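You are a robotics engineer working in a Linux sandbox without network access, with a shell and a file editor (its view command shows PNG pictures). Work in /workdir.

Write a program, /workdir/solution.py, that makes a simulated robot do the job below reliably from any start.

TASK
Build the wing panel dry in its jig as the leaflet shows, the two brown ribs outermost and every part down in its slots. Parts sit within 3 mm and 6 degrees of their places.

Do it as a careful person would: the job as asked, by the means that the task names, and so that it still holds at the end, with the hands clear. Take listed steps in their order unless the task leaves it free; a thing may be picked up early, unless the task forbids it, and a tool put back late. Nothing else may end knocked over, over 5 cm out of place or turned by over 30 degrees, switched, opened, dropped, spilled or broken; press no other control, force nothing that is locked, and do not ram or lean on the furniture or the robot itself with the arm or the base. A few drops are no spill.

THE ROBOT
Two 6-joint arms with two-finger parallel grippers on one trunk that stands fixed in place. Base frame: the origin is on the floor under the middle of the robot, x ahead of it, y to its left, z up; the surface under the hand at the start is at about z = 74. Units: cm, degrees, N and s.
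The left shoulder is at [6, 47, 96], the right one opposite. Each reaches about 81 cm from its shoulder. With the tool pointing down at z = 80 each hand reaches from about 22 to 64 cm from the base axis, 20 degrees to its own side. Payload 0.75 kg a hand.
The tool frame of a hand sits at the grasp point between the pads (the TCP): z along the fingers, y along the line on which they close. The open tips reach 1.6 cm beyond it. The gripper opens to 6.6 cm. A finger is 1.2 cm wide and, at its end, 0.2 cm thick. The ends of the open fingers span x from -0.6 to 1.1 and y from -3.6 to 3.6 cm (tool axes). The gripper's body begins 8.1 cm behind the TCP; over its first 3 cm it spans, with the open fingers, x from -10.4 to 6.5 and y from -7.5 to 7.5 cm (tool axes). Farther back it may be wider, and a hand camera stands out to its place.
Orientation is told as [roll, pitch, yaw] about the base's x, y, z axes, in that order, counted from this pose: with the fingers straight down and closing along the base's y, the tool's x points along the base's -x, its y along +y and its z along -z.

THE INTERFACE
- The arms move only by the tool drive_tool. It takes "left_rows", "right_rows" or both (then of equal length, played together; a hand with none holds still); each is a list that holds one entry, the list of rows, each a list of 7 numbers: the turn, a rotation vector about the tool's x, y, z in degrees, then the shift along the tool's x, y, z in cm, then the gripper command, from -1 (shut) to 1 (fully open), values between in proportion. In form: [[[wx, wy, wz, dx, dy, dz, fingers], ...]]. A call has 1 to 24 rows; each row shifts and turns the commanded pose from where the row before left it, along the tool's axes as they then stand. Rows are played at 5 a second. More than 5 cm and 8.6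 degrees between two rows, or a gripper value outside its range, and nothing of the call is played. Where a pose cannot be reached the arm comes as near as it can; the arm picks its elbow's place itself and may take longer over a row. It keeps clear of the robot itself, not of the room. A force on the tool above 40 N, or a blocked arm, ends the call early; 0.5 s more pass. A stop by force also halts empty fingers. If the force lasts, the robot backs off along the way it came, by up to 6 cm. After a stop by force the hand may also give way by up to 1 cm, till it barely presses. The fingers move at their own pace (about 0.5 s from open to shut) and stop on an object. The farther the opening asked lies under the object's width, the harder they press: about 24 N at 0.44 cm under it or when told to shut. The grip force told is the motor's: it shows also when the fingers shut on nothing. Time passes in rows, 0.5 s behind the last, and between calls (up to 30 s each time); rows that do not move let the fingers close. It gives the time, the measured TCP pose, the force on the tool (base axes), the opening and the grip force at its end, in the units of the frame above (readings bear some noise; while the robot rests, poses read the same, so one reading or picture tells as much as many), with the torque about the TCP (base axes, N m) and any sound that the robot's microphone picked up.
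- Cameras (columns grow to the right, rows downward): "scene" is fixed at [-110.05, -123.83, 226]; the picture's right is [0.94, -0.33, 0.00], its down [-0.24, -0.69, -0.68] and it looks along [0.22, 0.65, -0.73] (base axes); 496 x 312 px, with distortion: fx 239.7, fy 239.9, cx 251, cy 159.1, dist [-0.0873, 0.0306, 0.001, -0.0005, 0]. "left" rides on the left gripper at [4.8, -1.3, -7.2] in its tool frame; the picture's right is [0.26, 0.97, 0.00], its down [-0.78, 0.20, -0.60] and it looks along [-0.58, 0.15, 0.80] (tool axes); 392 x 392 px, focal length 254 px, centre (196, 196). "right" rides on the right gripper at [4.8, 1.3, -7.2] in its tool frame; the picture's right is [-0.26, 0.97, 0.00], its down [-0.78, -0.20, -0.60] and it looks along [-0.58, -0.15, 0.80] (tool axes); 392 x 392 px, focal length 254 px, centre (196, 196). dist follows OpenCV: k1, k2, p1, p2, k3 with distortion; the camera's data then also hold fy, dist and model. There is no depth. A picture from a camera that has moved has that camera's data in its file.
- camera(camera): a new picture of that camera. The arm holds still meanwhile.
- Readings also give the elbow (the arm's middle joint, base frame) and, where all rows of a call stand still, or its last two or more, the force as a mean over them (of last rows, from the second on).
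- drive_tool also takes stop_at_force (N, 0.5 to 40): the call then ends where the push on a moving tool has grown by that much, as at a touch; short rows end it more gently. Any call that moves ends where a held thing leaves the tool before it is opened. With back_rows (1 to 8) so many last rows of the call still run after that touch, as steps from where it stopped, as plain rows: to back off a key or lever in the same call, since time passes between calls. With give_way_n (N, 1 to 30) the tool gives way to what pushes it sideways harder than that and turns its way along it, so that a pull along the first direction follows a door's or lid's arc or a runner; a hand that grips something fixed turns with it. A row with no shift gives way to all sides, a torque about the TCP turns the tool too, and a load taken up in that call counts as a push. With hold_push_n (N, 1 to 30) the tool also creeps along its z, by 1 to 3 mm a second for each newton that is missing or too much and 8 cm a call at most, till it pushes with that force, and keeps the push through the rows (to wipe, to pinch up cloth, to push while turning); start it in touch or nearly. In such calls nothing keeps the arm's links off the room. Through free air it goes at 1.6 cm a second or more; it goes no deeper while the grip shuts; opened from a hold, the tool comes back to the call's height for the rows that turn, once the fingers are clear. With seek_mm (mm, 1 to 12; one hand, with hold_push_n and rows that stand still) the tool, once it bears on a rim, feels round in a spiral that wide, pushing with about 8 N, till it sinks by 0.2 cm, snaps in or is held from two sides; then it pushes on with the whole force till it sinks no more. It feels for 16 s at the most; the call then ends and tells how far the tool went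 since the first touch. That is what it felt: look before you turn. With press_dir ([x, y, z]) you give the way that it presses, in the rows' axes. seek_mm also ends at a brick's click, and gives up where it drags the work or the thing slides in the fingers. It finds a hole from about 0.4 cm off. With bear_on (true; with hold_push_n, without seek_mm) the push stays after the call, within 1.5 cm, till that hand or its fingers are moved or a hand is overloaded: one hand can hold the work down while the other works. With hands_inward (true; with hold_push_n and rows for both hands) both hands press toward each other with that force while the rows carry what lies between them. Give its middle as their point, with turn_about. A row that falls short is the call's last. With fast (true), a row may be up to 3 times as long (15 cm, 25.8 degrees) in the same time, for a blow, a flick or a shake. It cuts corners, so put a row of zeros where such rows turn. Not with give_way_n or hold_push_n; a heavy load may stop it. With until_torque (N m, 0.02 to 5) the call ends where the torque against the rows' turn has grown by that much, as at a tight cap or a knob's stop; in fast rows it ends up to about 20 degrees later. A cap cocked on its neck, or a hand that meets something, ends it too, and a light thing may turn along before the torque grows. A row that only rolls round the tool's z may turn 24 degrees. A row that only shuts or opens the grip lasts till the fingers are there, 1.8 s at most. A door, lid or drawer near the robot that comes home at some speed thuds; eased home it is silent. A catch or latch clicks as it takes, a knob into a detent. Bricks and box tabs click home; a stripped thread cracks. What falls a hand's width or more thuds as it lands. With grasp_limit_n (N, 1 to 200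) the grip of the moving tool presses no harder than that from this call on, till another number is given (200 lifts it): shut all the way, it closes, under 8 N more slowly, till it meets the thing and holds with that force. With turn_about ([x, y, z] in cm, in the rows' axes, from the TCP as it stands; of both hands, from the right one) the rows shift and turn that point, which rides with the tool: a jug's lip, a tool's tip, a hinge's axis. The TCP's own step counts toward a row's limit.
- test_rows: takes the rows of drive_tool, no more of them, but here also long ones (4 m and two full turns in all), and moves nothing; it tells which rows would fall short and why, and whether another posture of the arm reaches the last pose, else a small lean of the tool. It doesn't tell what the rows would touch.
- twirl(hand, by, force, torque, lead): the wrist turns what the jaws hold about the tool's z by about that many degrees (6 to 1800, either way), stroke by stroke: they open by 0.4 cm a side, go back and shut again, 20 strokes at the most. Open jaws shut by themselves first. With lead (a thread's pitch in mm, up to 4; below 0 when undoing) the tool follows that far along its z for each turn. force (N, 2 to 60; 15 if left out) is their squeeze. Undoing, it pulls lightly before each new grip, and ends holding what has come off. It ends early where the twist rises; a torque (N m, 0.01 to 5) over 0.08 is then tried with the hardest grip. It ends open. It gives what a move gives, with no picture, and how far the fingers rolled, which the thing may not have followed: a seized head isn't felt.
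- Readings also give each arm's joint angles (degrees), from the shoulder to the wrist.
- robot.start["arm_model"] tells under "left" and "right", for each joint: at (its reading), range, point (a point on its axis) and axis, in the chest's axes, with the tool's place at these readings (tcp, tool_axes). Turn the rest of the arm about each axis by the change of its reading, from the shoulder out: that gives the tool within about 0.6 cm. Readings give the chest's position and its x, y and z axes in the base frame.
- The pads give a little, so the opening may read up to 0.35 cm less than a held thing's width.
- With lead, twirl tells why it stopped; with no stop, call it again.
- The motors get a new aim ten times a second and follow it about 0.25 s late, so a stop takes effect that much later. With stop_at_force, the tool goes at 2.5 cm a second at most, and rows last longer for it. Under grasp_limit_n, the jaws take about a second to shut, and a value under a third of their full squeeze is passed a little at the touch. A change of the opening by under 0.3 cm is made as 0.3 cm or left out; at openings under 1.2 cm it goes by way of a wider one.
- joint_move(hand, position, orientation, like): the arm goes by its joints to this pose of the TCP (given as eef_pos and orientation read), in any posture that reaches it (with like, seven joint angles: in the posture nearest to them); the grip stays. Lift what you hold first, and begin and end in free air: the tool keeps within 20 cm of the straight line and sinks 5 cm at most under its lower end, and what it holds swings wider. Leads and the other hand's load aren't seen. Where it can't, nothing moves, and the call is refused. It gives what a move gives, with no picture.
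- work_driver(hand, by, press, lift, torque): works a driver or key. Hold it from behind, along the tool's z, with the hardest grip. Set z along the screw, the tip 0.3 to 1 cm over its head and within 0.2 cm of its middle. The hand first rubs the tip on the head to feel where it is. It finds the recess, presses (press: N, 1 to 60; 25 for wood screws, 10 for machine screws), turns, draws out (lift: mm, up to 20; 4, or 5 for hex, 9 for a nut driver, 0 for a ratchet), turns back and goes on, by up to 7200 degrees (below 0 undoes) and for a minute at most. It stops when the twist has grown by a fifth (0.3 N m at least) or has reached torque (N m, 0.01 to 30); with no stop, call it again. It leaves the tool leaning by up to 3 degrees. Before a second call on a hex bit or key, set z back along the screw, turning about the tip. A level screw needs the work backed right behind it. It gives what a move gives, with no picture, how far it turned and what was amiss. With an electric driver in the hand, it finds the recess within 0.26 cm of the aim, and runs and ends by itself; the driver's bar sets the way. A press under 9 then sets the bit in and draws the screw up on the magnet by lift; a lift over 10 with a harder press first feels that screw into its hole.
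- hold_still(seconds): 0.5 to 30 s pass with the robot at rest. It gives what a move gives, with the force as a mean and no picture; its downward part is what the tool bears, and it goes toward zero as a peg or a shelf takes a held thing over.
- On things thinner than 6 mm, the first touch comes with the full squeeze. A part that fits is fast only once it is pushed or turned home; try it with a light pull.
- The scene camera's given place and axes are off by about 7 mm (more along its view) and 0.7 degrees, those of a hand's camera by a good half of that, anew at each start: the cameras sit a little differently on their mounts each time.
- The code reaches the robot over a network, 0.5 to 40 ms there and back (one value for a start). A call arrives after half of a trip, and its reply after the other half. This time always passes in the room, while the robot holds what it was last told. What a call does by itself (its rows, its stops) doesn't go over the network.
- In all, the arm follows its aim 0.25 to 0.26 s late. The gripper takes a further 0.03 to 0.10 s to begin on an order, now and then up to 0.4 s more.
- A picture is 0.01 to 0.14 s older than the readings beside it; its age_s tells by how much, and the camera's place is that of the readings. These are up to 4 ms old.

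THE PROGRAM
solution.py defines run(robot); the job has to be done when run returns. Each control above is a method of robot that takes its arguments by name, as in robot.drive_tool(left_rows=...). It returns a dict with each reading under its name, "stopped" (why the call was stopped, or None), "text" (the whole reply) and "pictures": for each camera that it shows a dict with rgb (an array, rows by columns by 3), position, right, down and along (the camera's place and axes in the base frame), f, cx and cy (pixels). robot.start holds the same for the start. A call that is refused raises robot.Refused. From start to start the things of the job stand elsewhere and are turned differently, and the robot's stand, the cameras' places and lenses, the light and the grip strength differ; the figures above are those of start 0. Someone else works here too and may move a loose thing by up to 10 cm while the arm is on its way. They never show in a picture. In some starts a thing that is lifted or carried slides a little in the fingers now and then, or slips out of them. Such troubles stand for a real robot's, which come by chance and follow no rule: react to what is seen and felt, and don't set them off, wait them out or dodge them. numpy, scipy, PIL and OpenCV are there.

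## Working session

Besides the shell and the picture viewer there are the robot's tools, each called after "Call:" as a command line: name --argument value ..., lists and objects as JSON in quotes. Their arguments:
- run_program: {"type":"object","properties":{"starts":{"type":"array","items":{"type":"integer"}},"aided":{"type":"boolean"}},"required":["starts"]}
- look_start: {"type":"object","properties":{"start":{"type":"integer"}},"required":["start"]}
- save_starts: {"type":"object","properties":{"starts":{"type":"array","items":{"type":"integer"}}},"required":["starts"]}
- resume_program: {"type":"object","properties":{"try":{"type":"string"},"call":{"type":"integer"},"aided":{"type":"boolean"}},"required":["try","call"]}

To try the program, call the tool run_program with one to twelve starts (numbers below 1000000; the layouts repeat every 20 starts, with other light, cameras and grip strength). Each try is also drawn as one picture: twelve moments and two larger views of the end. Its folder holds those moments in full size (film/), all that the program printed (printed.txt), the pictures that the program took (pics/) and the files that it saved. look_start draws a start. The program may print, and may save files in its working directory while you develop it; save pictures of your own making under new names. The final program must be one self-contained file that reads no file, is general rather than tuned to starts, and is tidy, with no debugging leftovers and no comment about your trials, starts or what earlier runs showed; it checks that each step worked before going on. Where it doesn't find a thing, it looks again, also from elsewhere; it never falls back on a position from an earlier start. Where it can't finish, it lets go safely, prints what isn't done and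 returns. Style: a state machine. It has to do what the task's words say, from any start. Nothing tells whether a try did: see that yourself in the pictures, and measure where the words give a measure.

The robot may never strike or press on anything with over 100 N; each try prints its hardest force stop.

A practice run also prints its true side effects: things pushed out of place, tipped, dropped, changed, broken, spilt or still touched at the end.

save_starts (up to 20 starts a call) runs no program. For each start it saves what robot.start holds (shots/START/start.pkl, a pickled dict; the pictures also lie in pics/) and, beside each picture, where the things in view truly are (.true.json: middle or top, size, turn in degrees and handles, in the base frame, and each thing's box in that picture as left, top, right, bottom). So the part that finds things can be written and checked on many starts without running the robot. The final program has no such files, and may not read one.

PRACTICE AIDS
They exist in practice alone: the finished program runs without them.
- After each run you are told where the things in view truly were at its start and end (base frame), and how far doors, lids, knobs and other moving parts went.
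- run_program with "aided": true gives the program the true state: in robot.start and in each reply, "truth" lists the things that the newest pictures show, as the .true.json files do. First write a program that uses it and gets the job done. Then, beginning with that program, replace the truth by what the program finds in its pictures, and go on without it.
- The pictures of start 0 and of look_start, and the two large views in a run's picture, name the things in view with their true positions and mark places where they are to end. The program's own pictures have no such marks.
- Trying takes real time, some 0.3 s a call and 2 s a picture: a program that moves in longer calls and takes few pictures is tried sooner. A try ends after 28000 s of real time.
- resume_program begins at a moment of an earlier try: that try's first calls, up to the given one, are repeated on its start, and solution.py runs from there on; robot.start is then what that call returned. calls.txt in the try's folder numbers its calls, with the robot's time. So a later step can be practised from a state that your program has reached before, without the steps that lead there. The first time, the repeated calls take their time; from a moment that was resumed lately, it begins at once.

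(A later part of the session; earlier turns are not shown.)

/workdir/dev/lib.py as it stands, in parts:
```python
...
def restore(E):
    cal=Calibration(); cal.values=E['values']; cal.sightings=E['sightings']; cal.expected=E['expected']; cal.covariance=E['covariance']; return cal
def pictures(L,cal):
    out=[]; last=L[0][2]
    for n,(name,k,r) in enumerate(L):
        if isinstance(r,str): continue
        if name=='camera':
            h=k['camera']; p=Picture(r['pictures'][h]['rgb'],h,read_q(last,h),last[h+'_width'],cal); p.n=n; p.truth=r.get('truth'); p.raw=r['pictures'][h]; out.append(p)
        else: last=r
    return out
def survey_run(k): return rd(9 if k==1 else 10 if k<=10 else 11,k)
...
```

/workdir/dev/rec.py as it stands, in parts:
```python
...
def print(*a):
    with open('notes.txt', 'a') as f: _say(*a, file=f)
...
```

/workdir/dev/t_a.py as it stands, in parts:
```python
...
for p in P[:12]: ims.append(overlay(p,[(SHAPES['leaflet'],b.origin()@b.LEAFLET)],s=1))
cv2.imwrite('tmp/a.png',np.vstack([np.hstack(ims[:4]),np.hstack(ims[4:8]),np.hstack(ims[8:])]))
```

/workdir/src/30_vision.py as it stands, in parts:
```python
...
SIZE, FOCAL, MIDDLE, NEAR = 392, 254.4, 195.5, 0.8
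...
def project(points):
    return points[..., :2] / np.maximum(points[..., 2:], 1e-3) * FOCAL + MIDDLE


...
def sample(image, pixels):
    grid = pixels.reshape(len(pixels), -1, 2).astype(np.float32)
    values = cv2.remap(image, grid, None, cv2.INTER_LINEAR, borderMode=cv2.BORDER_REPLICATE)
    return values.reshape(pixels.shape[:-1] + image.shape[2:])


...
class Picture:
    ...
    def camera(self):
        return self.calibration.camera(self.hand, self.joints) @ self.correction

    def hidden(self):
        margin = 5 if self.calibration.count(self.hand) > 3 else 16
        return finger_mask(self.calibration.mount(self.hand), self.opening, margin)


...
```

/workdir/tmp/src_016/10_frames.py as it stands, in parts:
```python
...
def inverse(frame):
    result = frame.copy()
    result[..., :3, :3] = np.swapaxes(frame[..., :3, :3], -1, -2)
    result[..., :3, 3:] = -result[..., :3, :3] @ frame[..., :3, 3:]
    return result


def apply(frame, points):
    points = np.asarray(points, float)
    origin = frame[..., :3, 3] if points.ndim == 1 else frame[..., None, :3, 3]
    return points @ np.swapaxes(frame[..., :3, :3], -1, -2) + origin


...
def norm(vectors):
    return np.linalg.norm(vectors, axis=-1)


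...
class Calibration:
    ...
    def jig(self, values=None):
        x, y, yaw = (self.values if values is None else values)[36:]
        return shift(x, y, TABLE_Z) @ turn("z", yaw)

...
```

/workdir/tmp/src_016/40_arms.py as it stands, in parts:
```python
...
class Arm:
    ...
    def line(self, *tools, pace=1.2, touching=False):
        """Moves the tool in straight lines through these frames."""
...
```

```bash
cd /workdir && sed -n 290,560p src/90_builder.py
```

```text
        ends = np.abs(spots[:, 1]) > 11
        for hand, arm in self.arms.items():
            def worth(joints, shown):
                news = (np.linalg.slogdet(self.calibration.doubt(hand, joints))[1]
                        - np.linalg.slogdet(self.calibration.picture_noise(hand, joints))[1])
                return news * np.minimum(1, shown[:, ends].mean(1) / 0.35) ** 2

            for _ in range(12):
                if self.calibration.count(hand) < 7:
                    points = apply(self.calibration.jig(), spots)
                    self.bench.learn_from(self.look(arm, points, (18, 32), worth)[0])
            self.park(arm)
            if self.calibration.count(hand) < 6:
                return self.trouble("the jig was not seen often enough", self.find_jig)
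        return self.survey

    def survey(self):
        """Looks around the place where a part went missing, else over the whole table."""
        everywhere = not self.areas
        area = self.bench.area() if everywhere else self.areas.pop(0)
        points = grid(*area.T, TABLE_Z + 1, 4)
        if self.plan is None:
            points = points[~self.bench.on_jig(points)]
        need, pictures = np.full(len(points), 1.6 if everywhere else 2.4), []
        for hand, arm in self.arms.items():
            mine = points[:, 1] * SIDE[hand] > -1
            for _ in range(5 if everywhere else 3):
                if need[mine].sum() < 0.15 * len(points):
                    break
                self.park(self.other(arm))
                picture, shown = self.look(arm, points[mine], (22, 36),
                                           lambda _, shown: np.minimum(shown, need[mine]).sum(1))
                need[mine] = np.maximum(need[mine] - shown, 0)
                pictures.append(picture)
        self.bench.review(pictures, area)
        return self.choose

    def choose(self):
        self.step = next((step for step in STEPS if self.free_seats(step)), None)
        if self.step is None:
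            return self.check
        kind, free_seats = self.step.kind, self.free_seats(self.step)
        loose = [thing for thing in self.bench.things if thing.kind == kind and thing.seat is None]
        if len(loose) < len(free_seats) and self.troubles < 4 or not loose:
            if self.troubles > 1:
                self.bench.fallen.add(kind)
            return self.trouble(f"a {kind} was not found", self.survey)
        in_the_way = [thing for thing in loose if self.bench.on_jig(thing.middle)]
        self.plan = min((Plan(thing, free_seats, list(self.arms.values()), self.bench, 0.7 * self.troubles)
                         for thing in in_the_way or loose), key=lambda plan: plan.cost)
        self.thing, self.grip, self.areas = self.plan.thing, self.plan.grip, []
        if not np.isfinite(self.plan.cost):
            return self.lose(False)
        return self.approach if self.thing.examined else self.examine

    def examine(self):
        """Sees a long or fallen part whole, to be sure of its ends and of how it lies."""
        arm, thing = self.grip.arm, self.thing
        self.park(self.other(arm))
        pictures = [self.look_at_part(arm, (18, 30)) for _ in range(2 + (thing.kind in self.bench.fallen))]
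        reach = min(0.4 * thing.length, 11)
        result = self.bench.match(thing.kind, self.bench.backdrops(pictures, thing),
                                  thing.middle[:2] + [[-reach], [reach]], [thing.pose])
        if not is_match(result, SURE):
            return self.lose(False)
        thing.pose, thing.examined = result.pose, True
        return self.choose

    def approach(self):
        self.grip.arm.opening = FULL_OPENING
        self.go_above(self.grip.arm, self.thing.pose @ self.grip.frame)
        return self.pick if self.sight(self.grip) else self.lose(False)

    def pick(self):
        arm, tool = self.grip.arm, self.thing.pose @ self.grip.frame
        relief = self.bench.relief(self.thing)
        room = relief.gap(relief.exact, tool, both_fingers(FINGER_POINTS, self.grip.width + PUT_PLAY))
        self.grip = self.close_on(self.grip, way_out(tool), room)
        self.held, self.insertions, self.thing.presses = True, 0, 0
        arm.line(self.above(arm, arm.tool), touching=True)
        return self.carry

    def carry(self):
        seating = self.insertions < 4 and self.troubles <= self.PATIENCE
        self.target, self.seat = self.plan.destination(self.grip, seating)
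        if self.target is None:
            return self.hold_out
        self.go_above(self.grip.arm, self.target @ self.grip.frame)
        return self.aim

    def hold_out(self):
        """Brings the part to where the other hand can take it."""
        arm = self.grip.arm
        self.insertions += 1
        pose, self.next_grip = self.plan.meeting(self.grip)
        self.park(self.other(arm))
        self.travel(arm, arm.solve(pose @ self.grip.frame))
        if not self.measure_grip(True):
            return self.carry
        moved = np.abs(twist_between(pose, self.thing.pose)) > [0.7] * 3 + [8] * 3
        return self.carry if moved.any() else self.take_over

    def take_over(self):
        giving, (arm, frame, _) = self.grip, self.next_grip
        arm.opening = FULL_OPENING
        self.travel(arm, arm.solve(self.thing.pose @ frame @ shift(z=-STANDOFF)))
        if not self.sight(self.next_grip):
            return self.carry
        self.grip = self.close_on(self.next_grip, -(self.thing.pose @ frame)[:3, 2], np.inf)
        self.insertions = 0
        giving.arm.grip(giving.width + PICK_PLAY)
        giving.arm.line(giving.arm.tool @ shift(z=-STANDOFF))
        return self.carry

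    def aim(self):
        """Measures the part in the fingers, and makes sure that its destination still holds."""
        if self.seat is None:
            self.measure_grip(False)
            return self.insert
        if self.measure_grip(True):
            target, seat = self.plan.destination(self.grip, True)
            if seat is self.seat and target[:3, 1] @ self.target[:3, 1] > 0:
                self.target = target
                return self.insert
        self.insertions += 1
        return self.carry

    def insert(self):
        arm, tool = self.grip.arm, self.target @ self.grip.frame
        points, tailward = self.load_points(arm, 3.0), self.calibration.jig()[:3, 0]
        way_in = self.step.way_in if self.seat is not None else [(0, 1.3)]
        entry, *goals = [shift(*aside * tailward + [0, 0, height]) @ tool
                         for aside, height in [*way_in, (0, -0.3)]]
        arm.line(shift(z=0.5) @ entry)
        arm.settle(shift(z=0.5) @ entry, points, 0.15, 2)
        arm.line(entry, pace=0.6)
        arm.settle(entry, points, 0.1)
        for goal in goals:
            if not self.lower(goal, 0.65 if goal is goals[-1] else 0.35) and self.insertions < 6:
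                self.insertions += 1
                arm.line(self.above(arm, tool), touching=True)
                return self.carry
        return self.release

    def release(self):
        arm = self.grip.arm
        self.thing.pose, self.held = arm.tool @ inverse(self.grip.frame), False
        arm.grip(max(self.grip.width + 0.6, 1.3))
        clear = shift(*2 * way_out(arm.tool)) @ arm.tool
        arm.line(clear, self.above(arm, clear))
        return self.inspect if self.troubles <= self.PATIENCE else self.give_up

    def inspect(self):
        """Looks at the part from where the hands are."""
        self.grip.arm.grip(FULL_OPENING)
        arms = [self.grip.arm] if self.seat is None else self.arms.values()
        seen = self.see_put_down([self.bench.register(self.picture(arm)) for arm in arms])
        return self.accept() if seen and self.is_in_place() else self.scrutinise

    def scrutinise(self):
        """Takes a close look at a part that does not seem to be where it was put."""
        thing = self.thing
        arm = max(self.arms.values(), key=lambda arm: SIDE[arm.hand] * thing.middle[1])
        self.park(self.other(arm))
        if not self.see_put_down([self.bench.register(self.look_at_part(arm, (14, 26))) for _ in range(3)]):
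            return self.accept() if self.is_covered() else self.lose(True)
        if self.is_in_place():
            return self.accept()
        if thing.presses < 3 and seat_error(thing, self.destination()) < self.NEARLY:
            thing.presses += 1
            self.pressure = pressing(thing, self.destination(), list(self.arms.values()), self.bench.relief(thing))
            if self.pressure:
                return self.press
        return self.trouble(f"the {thing.kind} is not down in its slots",
                            self.give_up if self.is_covered() else self.choose)

    def press(self):
        """Sets the shut fingertips on a part, draws it to its seat and presses it down."""
        arm, tool, way = self.pressure
        self.grip, arm.opening = Grip(arm, None, 0.0), 0.0
        self.go_above(arm, tool)
        arm.line(shift(z=0.8) @ tool)
        arm.settle(shift(z=0.8) @ tool, TIP_POINT, 0.1)
        lead = np.array([0, 0, -0.3])
        arm.line(shift(*lead) @ tool, pace=0.6, touching=True)
        goal = shift(*way[:2]) @ tool
        for sinking in (0, 0, min(way[2], 0) - 0.1):
            pull = np.clip(-arm.miss(goal, TIP_POINT)[0, :2], -1.5, 1.5)
            pull = np.clip(lead[:2] + pull, way[:2] - 0.3, way[:2] + 0.3) - lead[:2]
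            leads = lead + np.linspace(0.2, 1, 5)[:, None] * np.r_[pull, sinking]
            arm.glide(arm.solve(shift(*leads.T) @ tool), touching=True)
            lead = leads[-1]
        arm.line(self.above(arm, arm.tool), touching=True)
        return self.scrutinise

    def check(self):
        """Looks the whole panel over for a part that has shifted since it was seated."""
        pictures, points = [], apply(self.calibration.jig(), grid((-10, 10), (-16, 16), 4, 4))
        for arm in self.arms.values():
            self.park(self.other(arm))
            need = np.ones(len(points))
            for _ in range(2):
                picture, shown = self.look(arm, points, (18, 30), lambda _, shown: shown @ need)
                need *= 1 - 0.8 * shown
                pictures.append(self.bench.register(picture))
        for thing in [thing for thing in self.bench.things if thing.seat is not None and thing.doubts < 2]:
            self.thing, self.seat = thing, thing.seat
            if not (self.see_put_down(pictures) and self.is_in_place()):
                thing.seat, thing.doubts = None, thing.doubts + 1
                return self.scrutinise
        return self.finish

    def recover(self):
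        """Brings the hands apart and up into free air, and goes on by what they hold."""
        dropped = self.held and not is_gripped(self.grip)
        if dropped:
            self.thing.pose, self.held = self.grip.arm.tool @ inverse(self.grip.frame), False
        if "force" in self.reason and self.interrupted not in (self.pick, self.take_over, self.insert,
                                                               self.release, self.press):
            self.bench.clutter = min(self.bench.clutter + 2, 12)
        for arm in sorted(self.arms.values(), key=self.holds):
            if not self.holds(arm) and arm.opening < FULL_OPENING:
                arm.grip(min(max(arm.width + 0.8, 1.3), FULL_OPENING))
            if not self.holds(arm) and distance_to(self.obstacle(arm), arm.tool, self.moving_points(arm)) < 3:
                arm.line(arm.tool @ shift(z=-STANDOFF), touching=True)
            if self.relief().travel_gap(arm.tool, self.moving_points(arm)) < 1.5:
                arm.line(self.above(arm, arm.tool), touching=True)
            if not arm.in_step:
                arm.jump(arm.slack())
        if self.held:
            return self.carry
        if self.troubles > self.PATIENCE:
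            return self.give_up
        if self.interrupted in (self.pick, self.carry, self.hold_out, self.take_over, self.aim, self.insert):
            return self.lose(True)
        if self.interrupted in (self.release, self.press):
            return self.scrutinise
        return self.choose if self.interrupted in (self.examine, self.approach) else self.interrupted

    def give_up(self):
        return self.carry if self.held else self.finish

    def finish(self):
        for arm in self.arms.values():
            arm.opening = FULL_OPENING
            self.park(arm)
        return self.report

    def report(self):
        left = [f"{step.kind} ({len(self.free_seats(step))})" for step in STEPS if self.free_seats(step)]
        if left:
            print(f"Not done, since {self.reason}. Not in place: {', '.join(left)}.")
        else:
            print("The wing panel is built.")


def run(robot):
    Builder(robot).run()
```

```bash
cd /workdir && cat dev/rec.py dev/watch.py dev/resume.py tmp/x.py; echo ------; cat dev/lib.py; echo -----; cat dev/cases.py; echo ----; cat dev/t_plan.py; cat dev/par; cat tmp/ed.py
```

```text
# ---- development only
import pickle as _pickle, time as _time, traceback as _tb
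_say = print
def print(*a):
    with open('notes.txt', 'a') as f: _say(*a, file=f)
class _Recorder:
    def __init__(s, robot):
        s.r = robot; s.start = robot.start; s.Refused = robot.Refused; s.n = 0; s.clock = 0
        s.f = open('log.pkl', 'wb'); _pickle.dump(('start', {}, robot.start), s.f)
    def __getattr__(s, name):
        def call(**k):
            try: r = getattr(s.r, name)(**k)
            except s.Refused as e:
                _pickle.dump((name, k, str(e)), s.f); print('REFUSED', name, e); raise
            s.n += 1; s.clock = r.get('clock', s.clock)
            _pickle.dump((name, k, r), s.f); s.f.flush()
            if r.get('stopped'): print('  STOPPED', s.n, r['stopped'])
            return r
        return call
_plain_run = run
def run(robot):
    rec = _Recorder(robot); b = Builder(rec); np.set_printoptions(suppress=True, precision=2, linewidth=200)
    if 'watch' in globals(): watch(b, rec)
    try: b.run()
    except Exception: print(_tb.format_exc()); _say(_tb.format_exc()[-700:])
    _say('seated', sum(t.seat is not None for t in b.bench.things), 'troubles', open('notes.txt').read().count('TROUBLE'), b.reason, 'calls', rec.n, 'clock', rec.clock, 'cpu', round(_time.process_time()))
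    _pickle.dump(dict(values=b.calibration.values, sightings=b.calibration.sightings, expected=b.calibration.expected, covariance=b.calibration.covariance,
                      things=[(t.kind, t.pose) for t in b.bench.things], bare=b.bench.bare.astype(np.float16)), open('end.pkl', 'wb'))


def watch(b, rec):
    g = globals(); snaps = []
    def wrap(cls, name, after):
        plain = getattr(cls, name)
        def w(s, *a, **k):
            r = plain(s, *a, **k); after(s, r, *a, **k); return r
        w.__name__ = name; setattr(cls, name, w)
    def attitude(t): return f'{t.middle} up {t.pose[2,:3]} heading {heading(t.pose):.0f}'
    def state(name):
        plain = getattr(Builder, name)
        def w(s, *a):
            t, p = s.thing, s.grip
            print(f'[{rec.n}] {name}' + (f' {t.kind} {p.arm.hand} cost {s.plan.cost:.1f} lean {np.degrees(np.arccos(-p.frame[2,2])):.0f} at {(p.frame@FINGERTIP)[:3,3]} {attitude(t)}' if name == 'approach' else
                  f' {t.kind} {s.pressure[0].hand} way {s.pressure[2]} z {s.pressure[1][:3,2]}' if name == 'press' else ''))
            snaps.append(dict(n=rec.n, state=name, values=s.calibration.values.copy(), things=[(x.kind, x.pose.copy(), None if x.seat is None else x.seat.copy(), x.examined) for x in s.bench.things],
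                              index=s.bench.things.index(t) if t in s.bench.things else None, hand=p and p.arm.hand, grasp=p.frame if s.held else None, width=p and p.width, target=s.target, seat=s.seat,
                              arms={h: (a.trim.copy(), a.command.copy(), a.opening) for h, a in s.arms.items()}, areas=list(s.areas), fallen=set(s.bench.fallen), bare=s.bench.bare.astype(np.float16) if name == 'survey' else None))
            _pickle.dump(snaps, open('snaps.pkl', 'wb'))
            before = set(s.bench.things)
            try: r = plain(s, *a)
            except Interrupted as e: print('   INTERRUPTED', e); raise
            if name == 'pick': print('   width', round(p.arm.width, 2), 'grasp', twist_between(p.frame @ FINGERTIP, s.grip.frame @ FINGERTIP))
            if name in ('aim', 'hold_out'): print('   in hand', twist_between(p.frame @ FINGERTIP, s.grip.frame @ FINGERTIP), 'width', round(p.arm.width, 2))
            if name in ('inspect', 'scrutinise'): print('  ', 'SEAT' if s.seat is not None else 'rest', s.target[:3, 3], 'OK' if t.seat is not None else '')
            if name == 'examine': print('   examined', t.kind, attitude(t))
            if name == 'survey':
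                print('   missing', {k: s.bench.missing(k) for k in KIT if s.bench.missing(k)})
                for x in s.bench.things:
                    if before and x not in before: print('   found', x.kind, attitude(x))
            return r
        w.__name__ = name; setattr(Builder, name, w)
    for name in ('find_jig calibrate survey examine approach pick carry hold_out take_over aim insert release inspect scrutinise recover finish press check give_up').split(): state(name)
    wrap(Builder, 'trouble', lambda s, r, reason, state: print('   TROUBLE', s.troubles, reason))
    def located(s, r, thing, pictures, near, far, *a):
        if r.count: print('   located', thing.kind, round(float(r.score), 2), r.count, twist_between(near[0][0], r.pose), 'max', np.abs(apply(r.pose, thing.shape.vertices) - apply(near[0][0], thing.shape.vertices)).max(0))
    wrap(Builder, 'locate', located)
    for name in ('match_standing', 'match_fallen'):
        wrap(Bench, name, lambda s, r, kind, *a, name=name: s.fallen and r.count and print('  ', name, kind, round(float(r.score), 2), r.count, apply(r.pose, SHAPES[kind].centre), r.pose[2, :3]))
    def moved(s, r, goals, touching=False):
        if snaps and snaps[-1]['state'] in ('pick', 'insert', 'take_over', 'press'):
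            goal = s.calibration.tool(s.hand, goals[-1]); t = twist_between(goal @ FINGERTIP, s.tool @ FINGERTIP)
            print(f'     {rec.n} z {(goal@FINGERTIP)[2,3]:.2f} miss', goal[:3, :3] @ t[:3], goal[:3, :3] @ t[3:])
    wrap(Arm, 'glide', moved)
    if 'meddle' in g: meddle(b, rec)


def resume(b, rec, run, start, state, n):
    d = f'/workdir/runs/{run:03d}_start{start}/'; E = _pickle.load(open(d + 'end.pkl', 'rb'))
    s = [s for s in _pickle.load(open(d + 'snaps.pkl', 'rb')) if s['n'] == n and s['state'] == state][0]
    cal = b.calibration; cal.values = s['values']; cal.sightings = E['sightings']; cal.expected = E['expected']; cal.covariance = E['covariance']
    b.bench.bare = E['bare'].astype(np.float32)
    same = lambda seat: None if seat is None else [x for st in STEPS for x in st.seats if np.allclose(x, seat)][0]
    for kind, pose, seat, ex in s['things']:
        t = Thing(kind, pose); t.examined = ex; t.seat = same(seat); b.bench.things.append(t)
    for h, a in b.arms.items(): a.trim, a.command, a.opening = s['arms'][h]; a.in_step = True
    b.step = next((st for st in STEPS if b.free_seats(st)), None)
    b.bench.fallen = s['fallen']; b.areas = s['areas']; b.seat = same(s['seat']); b.target = s['target']; b.plan = True
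    if s['index'] is not None: b.thing = b.bench.things[s['index']]
    if s['hand']: b.grip = Grip(b.arms[s['hand']], s['grasp'], s['width'])
    if s['grasp'] is not None: b.held = True; b.plan = Plan(b.thing, b.free_seats(b.step), list(b.arms.values()), b.bench, 0)
def meddle(b, rec):
    resume(b, rec, 16, 32, 'press', 743); b.start = b.scrutinise
------
import sys,glob,pickle,json,time
sys.path[:0]=['/workdir']
from tools import sheet,zoom,plot
for f in sorted(glob.glob('/workdir/src/*.py')): exec(compile(open(f).read(),f,'exec'))
np.set_printoptions(suppress=True,precision=2,linewidth=200)
NAMES={'main spar':'main spar','rear spar':'rear spar','end rib':'end rib','foam core rib':'foam rib','servo mount':'servo mount','carbon tube':'carbon tube','spruce stringer':'stringer','leading edge strip':'leading edge','trailing edge strip':'trailing edge','spar holder':'spar holder','rib holder':'rib holder','strip holder':'strip holder'}
def read_q(r,h):
    T=shift(*r[h+'_eef_pos']); T[:3,:3]=Rotation.from_euler('xyz',r[h+'_orientation'],degrees=True).as_matrix()
    return backward(h,T@DOWN)
TAB=(Shape().patch(0,0,-0.02,200,240,'table').finish(),shift(50,0,74))
def overlay(pic,items,back=(TAB,),s=2,gamma=0.8,text=''):
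    im=cv2.resize((255*(pic.rgb[:,:,::-1]/255)**gamma).astype(np.uint8),None,fx=s,fy=s,interpolation=cv2.INTER_CUBIC)
    for k,(sh,T) in enumerate(items):
        d=Drawing(pic,list(back)+[x for j,x in enumerate(items) if j!=k])
        P=d.visible_edges(sh,T)[0]
        for u in (project(P)+0.5)*s-0.5: cv2.circle(im,tuple(np.round(u*16).astype(int)),int(6*s),[(0,0,255),(0,255,0),(255,0,255),(0,255,255)][k%4],-1,cv2.LINE_AA,4)
    m=cv2.resize(pic.hidden().astype(np.uint8),None,fx=s,fy=s,interpolation=cv2.INTER_NEAREST)
    cv2.drawContours(im,cv2.findContours(m,cv2.RETR_LIST,cv2.CHAIN_APPROX_NONE)[0],-1,(255,120,0),1)
    cv2.putText(im,text,(5,15),0,0.5,(0,255,255),1)
    return im
def rd(run,start=None):
    d=sorted(glob.glob(f'/workdir/runs/{run:03d}_start{"*" if start is None else start}'))[0]; f=open(d+'/log.pkl','rb'); L=[]
    while True:
        try: L.append(pickle.load(f))
        except (EOFError,pickle.UnpicklingError): break
    try: E=pickle.load(open(d+'/end.pkl','rb'))
    except Exception: E=None
    return L,E
def restore(E):
    cal=Calibration(); cal.values=E['values']; cal.sightings=E['sightings']; cal.expected=E['expected']; cal.covariance=E['covariance']; return cal
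def pictures(L,cal):
    out=[]; last=L[0][2]
    for n,(name,k,r) in enumerate(L):
        if isinstance(r,str): continue
        if name=='camera':
            h=k['camera']; p=Picture(r['pictures'][h]['rgb'],h,read_q(last,h),last[h+'_width'],cal); p.n=n; p.truth=r.get('truth'); p.raw=r['pictures'][h]; out.append(p)
        else: last=r
    return out
def survey_run(k): return rd(9 if k==1 else 10 if k<=10 else 11,k)
def truths(L):
    out={}
    for name,k,r in L:
        if isinstance(r,dict):
            for t in r.get('truth') or []:
                if t['name'] in NAMES: out[(NAMES[t['name']],tuple(np.round(t['centre'][:2])))]=t
    return [(k[0],t) for k,t in out.items()]
def compare(things,T):
    rows=[]
    for th in things:
        c=apply(th.pose,th.shape.centre); cand=[t for k,t in T if k==th.kind]
        if not cand: rows.append((th.kind,c,None,None,None)); continue
        t=min(cand,key=lambda t:norm(np.array(t['centre'])-c)); dy=heading(th.pose)-t['yaw']-90-(90 if th.kind=='strip holder' else 0)*0
        rows.append((th.kind,c,np.array(t['centre']),dy,t))
    A=np.array([r[1][:2] for r in rows if r[2] is not None]); B=np.array([r[2][:2] for r in rows if r[2] is not None])
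    if not len(A): return []
    w=np.ones(len(A)); J=np.zeros((len(A),2,3)); J[:,0,0]=J[:,1,1]=1; J[:,0,2]=-A[:,1]/57.3; J[:,1,2]=(A[:,0]-50)/57.3
    for _ in range(10):
        x=np.linalg.solve(np.einsum('n,nij,nik->jk',w,J,J)+1e-3*np.eye(3),np.einsum('n,nij,ni->j',w,J,B-A)); w=1/(1+(norm(B-A-J@x)/0.15)**2)
    out=[]
    for kind,c,tc,dy,t in rows:
        if tc is None: out.append((kind,None,None)); continue
        e=c+[x[0]-c[1]*x[2]/57.3,x[1]+(c[0]-50)*x[2]/57.3,0]-tc
        per=90 if kind=='strip holder' else 180 if kind in('main spar','rear spar','carbon tube','stringer','spar holder','rib holder','strip holder') else 360
        out.append((kind,e,(dy+x[2]+per/2)%per-per/2))
    return out

def show(back,sh,T,s=3,rot=True):
    P,_,n,*c=back.visible_edges(sh,T); px=project(P)
    if not len(P): return np.zeros((10,10,3),np.uint8)
    lk,off,best=find_steps(back.picture.rgb,px,n,*c,3)
    w=(best*np.exp(-0.5*(off/0.8)**2)).max(1)
    im=cv2.resize((255*(back.picture.rgb[:,:,::-1]/255)**0.7).astype(np.uint8),None,fx=s,fy=s,interpolation=cv2.INTER_CUBIC)
    md=cv2.resize((255*(back.with_shape(sh,T).image()[:,:,::-1]/255)**0.7).astype(np.uint8),None,fx=s,fy=s,interpolation=cv2.INTER_NEAREST)
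    for u,v in zip((px+0.5)*s-0.5,w): cv2.circle(md,tuple(np.round(u).astype(int)),2,(0,int(255*min(1,2*v)),int(255*min(1,2-2*v))),-1)
    lo=(np.clip(px.min(0)-10,0,391)*s).astype(int); hi=(np.clip(px.max(0)+10,0,391)*s).astype(int); w=np.s_[lo[1]:hi[1],lo[0]:hi[0]]
    return np.vstack([im[w],md[w]]) if hi[0]-lo[0]>hi[1]-lo[1] or not rot else np.rot90(np.hstack([im[w],md[w]]),-1).copy()

def moment(run,start,state,n):
    """bench, pictures and the thing at the state that began at call n; poses as after that state"""
    L,E=rd(run,start); d=glob.glob(f'/workdir/runs/{run:03d}_start{start}')[0]; S=pickle.load(open(d+'/snaps.pkl','rb'))
    j=[i for i,s in enumerate(S) if s['n']==n and s['state']==state][0]; s=S[j]; nx=S[min(j+1,len(S)-1)]
    cal=restore(E); cal.values=s['values']; b=Bench(cal); b.things=[Thing(t[0],t[1]) for t in s['things']]
    P=[p for p in pictures(L,cal) if n<p.n<=(nx['n'] if nx is not s else 10**6)]
    for p in P:
        last=[r for nm,k,r in L[:p.n] if nm!='camera' and not isinstance(r,str)][-1]; o='left' if p.hand=='right' else 'right'
        p.intruders=hand_items(cal.tool(o,read_q(last,o)),last[o+'_width']); p.last=last
    th=b.things[s['index']] if s['index'] is not None else None
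    if th and s['grasp'] is not None and P: th.pose=cal.tool(s['hand'],read_q(P[0].last,s['hand']))@inverse(nx['grasp'] if nx['grasp'] is not None else s['grasp'])
    elif th and len(nx['things'])==len(s['things']): th.pose=nx['things'][s['index']][1]
    return b,P,th,s
def dots(back,sh,T,s=2,gamma=0.6,box=None):
    P,_,n,*c=back.visible_edges(sh,T); px=project(P)
    im=cv2.resize((255*(back.picture.rgb[:,:,::-1]/255)**gamma).astype(np.uint8),None,fx=s,fy=s,interpolation=cv2.INTER_CUBIC)
    if len(P):
        lk,off,best=find_steps(back.picture.rgb,px,n,*c,3); w=(best*np.exp(-0.5*(off/0.8)**2)).max(1)
        for u,v in zip((px+0.5)*s-0.5,w): cv2.circle(im,tuple(np.round(u*16).astype(int)),14,(0,int(255*min(1,2*v)),int(255*min(1,2-2*v))),-1,cv2.LINE_AA,4)
    return im if box is None else im[box[1]*s:box[3]*s,box[0]*s:box[2]*s]

def joint_log(L):
    """(n, hand, start measured, commands[], end measured, reply) for drive calls"""
    cmd={}; last=L[0][2]; out=[]
    for n,(name,k,r) in enumerate(L):
        if isinstance(r,str) or name in('camera','start'): continue
        if name=='joint_move': cmd[k['hand']]=reading_to_frame(k['position'],k['orientation'])
        if name=='drive_tool':
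            for h in HANDS:
                if h+'_rows' in k:
                    T=cmd[h]; Q=[backward(h,T)]
                    for row in k[h+'_rows'][0]: T=T@from_twist(np.round(row[3:6]+row[:3],2)); Q.append(backward(h,T))
                    cmd[h]=T if not r['stopped'] else forward(h,read_q(r,h)); out.append((n,h,read_q(last,h),np.array(Q),read_q(r,h),r))
        last=r
    return out

class FakeRobot:
    class Refused(Exception): pass
    def __init__(s,start): s.start=start
def builder_at(run,start,state,n):
    """a Builder as it was when that state began"""
    L,E=rd(run,start); d=glob.glob(f'/workdir/runs/{run:03d}_start{start}')[0]; S=pickle.load(open(d+'/snaps.pkl','rb'))
    s=[s for s in S if s['n']==n and s['state']==state][0]
    last=[r for nm,k,r in L[:n+1] if nm!='camera' and not isinstance(r,str)][-1]
    B=Builder(FakeRobot(last)); cal=B.calibration; cal.values=s['values']; cal.sightings=E['sightings']; cal.expected=E['expected']; cal.covariance=E['covariance']
    B.bench.bare=E['bare'].astype(np.float32)
    for kind,pose,seat,ex in s['things']:
        t=Thing(kind,pose); t.examined=ex
        if seat is not None: t.seat=[x for st in STEPS for x in st.seats if np.allclose(x,seat)][0]
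        B.bench.things.append(t)
    for h,a in B.arms.items(): a.trim,a.command,a.opening=s['arms'][h]; a.in_step=True
    B.step=next((st for st in STEPS if B.free_seats(st)),None); B.snap=s
    if s['index'] is not None: B.thing=B.bench.things[s['index']]
    B.bench.fallen=s.get('fallen',set()); B.areas=s.get('areas',[])
    if s['grasp'] is not None: B.held=True; B.grip=Grip(B.arms[s['hand']],s['grasp'],s.get('width'))
    return B
-----
# caches recorded moments with the truth: python3 dev/cases.py RUN starts
import lib
from lib import *
def true_jig(cal):
    x,y=cal.jig()[:2,3]; return shift(51.2+5*round((x-51.2)/5),-3.45+5*round((y+3.45)/5),74)
def truth_of(L,n,th,cal):
    M=cal.jig()@inverse(true_jig(cal))
    for k in range(n,max(n-3,0),-1):
        r=L[k][2]; c=[t for t in (r.get('truth') or []) if NAMES.get(t['name'])==th.kind] if isinstance(r,dict) else []
        if c: return min(((apply(M,t['centre']),t['yaw'],t['tilt']) for t in c),key=lambda t:norm(t[0]-th.middle))
if __name__=='__main__':
  run=int(sys.argv[1]); _rd=rd
  for start in map(int,sys.argv[2:]):
    S=pickle.load(open(glob.glob(f'/workdir/runs/{run:03d}_start{start}')[0]+'/snaps.pkl','rb'))
    c=_rd(run,start); lib.rd=lambda *a:c; out=[]
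    for s in S:
        st=s['state']
        if st not in('examine','approach','aim','inspect','check') or s['index'] is None: continue
        try: b,P,th,s=moment(run,start,st,s['n'])
        except Exception as e: print(start,st,s['n'],repr(e)); continue
        if not P: continue
        cal=b.calibration; T=[truth_of(c[0],P[-1].n,t,cal) or truth_of(c[0],P[0].n,t,cal) or truth_of(c[0],P[len(P)//2].n,t,cal) for t in b.things]
        s=dict(s); s['bare']=None
        out.append(dict(snap=s,start=start,run=run,pose=th.pose,truth=T,cov=cal.covariance,pics=[(p.rgb.astype(np.uint8),p.hand,p.joints,p.opening,read_q(p.last,'left' if p.hand=='right' else 'right'),p.last[('left' if p.hand=='right' else 'right')+'_width']) for p in P]))
    pickle.dump(out,open(f'/workdir/tmp/cases_{run}_{start}.pkl','wb'))
def cases(run,start):
    for c in pickle.load(open(f'/workdir/tmp/cases_{run}_{start}.pkl','rb')):
        s=c['snap']; cal=Calibration(); cal.values=s['values']; cal.covariance=c['cov']; cal.sightings=[(h,) for h in HANDS*7]
        b=Bench(cal); b.things=[Thing(t[0],t[1]) for t in s['things']]
        for t,x in zip(b.things,s['things']): t.seat=x[2]
        P=[]
        for rgb,h,q,w,oq,ow in c['pics']:
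            p=Picture(rgb,h,q,w,cal); p.intruders=hand_items(cal.tool('left' if h=='right' else 'right',oq),ow); P.append(p)
        yield c,s,b,P,b.things[s['index']]
----
from lib import *
class FakeArm:
    def __init__(s,hand,cal): s.hand=hand; s.calibration=cal
    def solve(s,t): return s.calibration.joints(s.hand,t)
for k in map(int,sys.argv[1:]):
    L,E=survey_run(k); cal=restore(E); b=Bench(cal); t=time.time(); arms=[FakeArm(h,cal) for h in HANDS]
    b.things=[Thing(a,c) for a,c in pickle.load(open(f'tmp/things{k}.pkl','rb'))]; b.bare=np.load(f'tmp/bare{k}.npy'); out=[]
    for step in STEPS:
        free=list(step.seats); out.append('| '+step.kind[:4])
        while free:
            loose=[x for x in b.things if x.kind==step.kind and x.seat is None]
            if not loose: out.append('MISSING'); break
            th=min(loose,key=lambda x:x.middle[1])
            for _ in range(4):
                p=Plan(th,free,arms,b,0)
                if not np.isfinite(p.cost): out.append('NOPLAN'); seat=free[0]; th.pose=cal.jig()@seat; break
                G=p.grip; T,seat=p.destination(G,True)
                if T is None: out.append('HANDOVER'); G=p.meeting(G)[1]; T,seat=p.destination(G,True)
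                th.pose=T; roll=np.degrees(np.arcsin(T[2,0]))
                out.append(f"{G.arm.hand[0]}{p.cost:.0f}"+('>' if seat is None else '')+(f'roll{roll:.0f}' if abs(roll)>2 else '')+(f'g{abs(np.degrees(np.arcsin(G.frame[0,2]))):.0f}' +f'y{(G.frame@FINGERTIP)[1,3]:.0f}z{T[2,3]:.1f}' if step.kind=='trailing edge' else ''))
                if seat is not None: break
            else: out.append('LOOP'); seat=free[0]
            th.seat=seat; free=[s for s in free if s is not seat]
    print(k,cal.jig()[:2,3].round(),' '.join(out).replace('> ','>'),round(time.time()-t))
#!/bin/sh
# dev/par script [starts...]: two processes
s=$1; shift; cd /workdir
[ $# -eq 0 ] && set -- 0 1 2 3 4 5 6 7 8 9 10 11 12 13 14 15 16 17 18 19
a=""; b=""; i=0; for k in "$@"; do if [ $((i%2)) -eq 0 ]; then a="$a $k"; else b="$b $k"; fi; i=$((i+1)); done
export OMP_NUM_THREADS=1 OPENBLAS_NUM_THREADS=1
python3 -u $s $a > tmp/o1 2>&1 & python3 -u $s $b > tmp/o2 2>&1; wait; cat tmp/o1 tmp/o2 | sed 's/array//g; s/np.float64//g; s/np.int64//g'
def sub(f,a,b):
    f='/workdir/src/'+f if '/' not in f else f
    s=open(f).read(); assert s.count(a)==1,(f,a,s.count(a)); s=s.replace(a,b); open(f,'w').write(s)
def between(f,a,b,new):
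    f='/workdir/src/'+f if '/' not in f else f
    s=open(f).read(); assert s.count(a)==1,(f,a,s.count(a)); i=s.index(a); j=s.index(b,i+1); open(f,'w').write(s[:i]+new+s[j:])
```

View /workdir/start0/pics/000_scene.png

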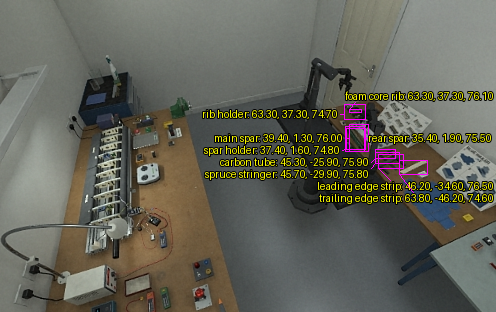

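```bash
cd /workdir && cat > dev/t_leaf.py <<'E'
from lib import *
ims=[]
for k in (17,2,5):
    L,E=survey_run(k); cal=restore(E); P=pictures(L,cal)
    print(k,cal.jig()[:2,3],sorted({t['name'] for n,_,r in L if isinstance(r,dict) for t in r.get('truth') or []}))
    # rectify on the table plane, jig frame x 5..35, y -35..35
    xs=np.arange(35,5,-0.1); ys=np.arange(35,-35,-0.1)
    X,Y=np.meshgrid(xs,ys,indexing='ij'); pts=apply(cal.jig(),np.stack([X,Y,0*X],-1).reshape(-1,3)).reshape(X.shape+(3,))
    best=[]
    for p in P:
        s=apply(inverse(p.camera),pts.reshape(-1,3)).reshape(pts.shape); px=project(s); ok=(np.abs(px-MIDDLE)<MIDDLE).all(-1)&(s[...,2]>1)
        best.append((ok[180:230].mean()/norm(s[200,350]),p,px,ok))
    best.sort(key=lambda b:-b[0])
    for _,p,px,ok in best[:2]:
        im=(sample(p.rgb,px)*ok[...,None])[...,::-1].astype(np.uint8).copy()
        for x in range(10,35,5): cv2.line(im,(0,int((35-x)*10)),(12,int((35-x)*10)),(0,0,255),1); cv2.putText(im,str(x),(14,int((35-x)*10)+4),0,0.4,(0,255,255),1)
        for y in range(-30,31,10): cv2.line(im,(int((35-y)*10),0),(int((35-y)*10),300),(0,255,0),1)
        ims.append(im)
cv2.imwrite('tmp/a.png',np.vstack([np.hstack(ims[i:i+2]) for i in range(0,6,2)]))
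E
python3 dev/t_leaf.py
```

```text
17 [56.34 -8.77] ['airspeed sensor box', 'blue mailer left back ear', 'blue mailer left front ear', 'blue mailer left inner wall', 'blue mailer left outer wall', 'carbon tube', 'end rib', 'foam core rib', 'leading edge strip', 'main spar', 'rear spar', 'rib holder', 'servo mount', 'spar holder', 'spruce stringer', 'strip holder', 'trailing edge strip']
2 [51.21 -4.18] ['airspeed sensor box', 'blue mailer', 'blue mailer back wall', 'blue mailer left front ear', 'blue mailer left inner wall', 'blue mailer left wall top', 'carbon tube', 'end rib', 'foam core rib', 'leading edge strip', 'main spar', 'rear spar', 'rib holder', 'servo mount', 'spar holder', 'spruce stringer', 'strip holder', 'trailing edge strip']
5 [51.12 -3.38] ['blue mailer left back ear', 'blue mailer left inner wall', 'blue mailer left outer wall', 'blue mailer left wall top', 'carbon tube', 'end rib', 'foam core rib', 'leading edge strip', 'main spar', 'rear spar', 'rib holder', 'servo mount', 'spar holder', 'spruce stringer', 'strip holder', 'trailing edge strip']
```

View /workdir/tmp/a.png

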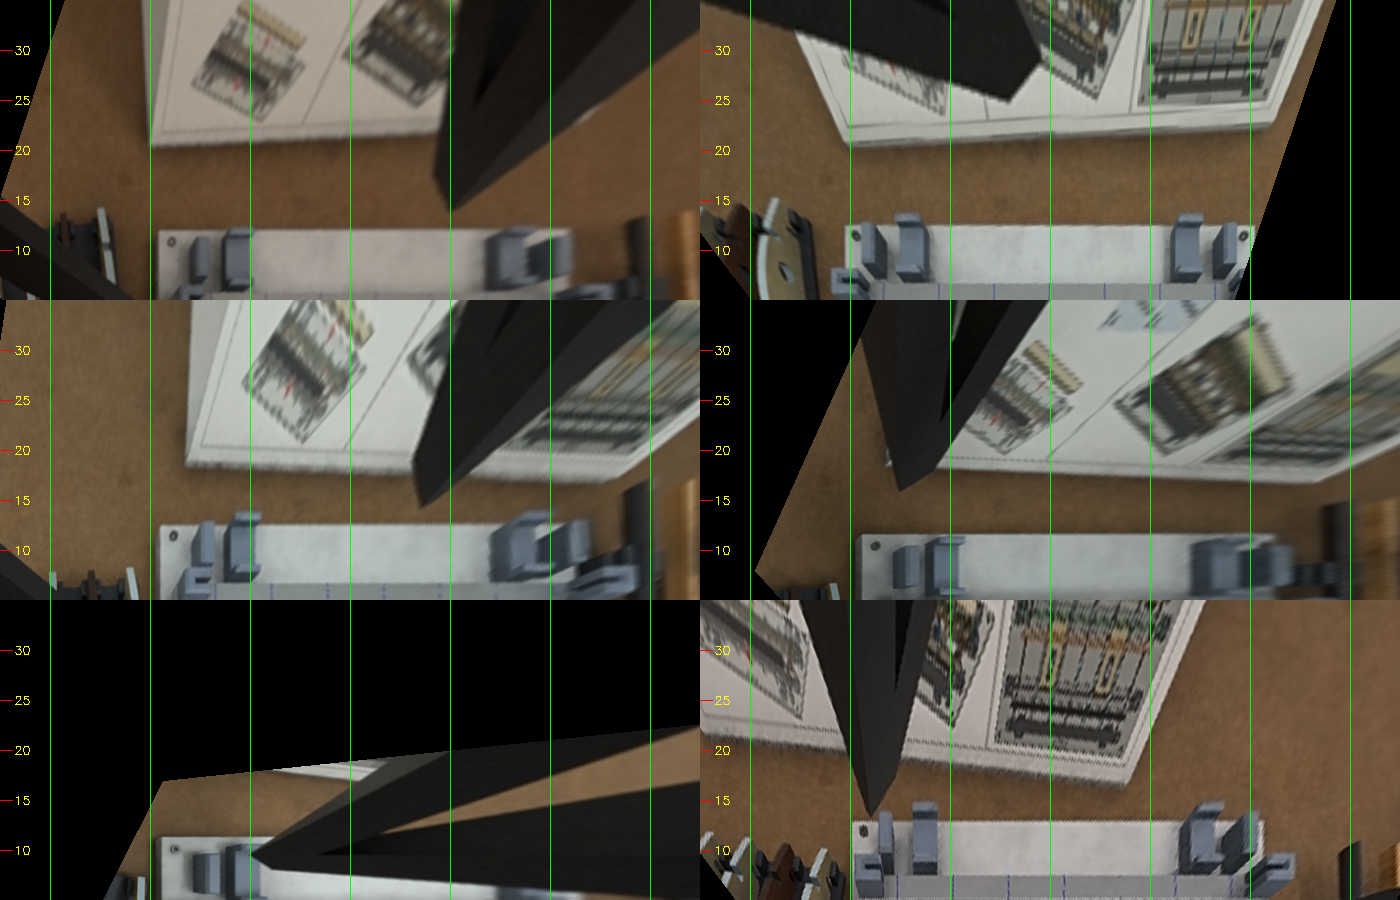

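```bash
cd /workdir && cat > dev/t_leaf.py <<'E'
from lib import *
ims=[]
for k in range(20):
    L,E=survey_run(k); cal=restore(E); P=pictures(L,cal)
    xs=np.arange(30,8,-0.2); ys=np.arange(42,-42,-0.2)
    X,Y=np.meshgrid(xs,ys,indexing='ij'); pts=apply(cal.jig(),np.stack([X,Y,0*X],-1).reshape(-1,3)).reshape(X.shape+(3,))
    acc=np.zeros(X.shape+(3,)); W=np.zeros(X.shape)
    for p in P:
        s=apply(inverse(p.camera),pts.reshape(-1,3)).reshape(pts.shape); px=project(s); ok=(np.abs(px-MIDDLE)<MIDDLE).all(-1)&(s[...,2]>1)
        ok&=sample(np.float32(p.hidden()),px)<0.1
        w=ok*((p.camera[2,3]-74)/norm(s))**4/norm(s)**2
        acc+=w[...,None]*sample(p.rgb,px); W+=w
    im=(acc/(W[...,None]+1e-12))[...,::-1].astype(np.uint8).copy()
    for x in (15,20): cv2.line(im,(0,int((30-x)*5)),(420,int((30-x)*5)),(0,0,255),1)
    for y in (-30,0,30): cv2.line(im,(int((42-y)*5),0),(int((42-y)*5),300),(0,255,0),1)
    cv2.putText(im,f'{k} {cal.jig()[0,3]:.0f} {cal.jig()[1,3]:.0f}',(2,12),0,0.45,(0,255,255),1)
    ims.append(im)
ims.append(0*im)
cv2.imwrite('tmp/a.png',np.vstack([np.hstack(ims[i:i+3]) for i in range(0,21,3)]))
E
python3 dev/t_leaf.py
```

```text
(no output)
```

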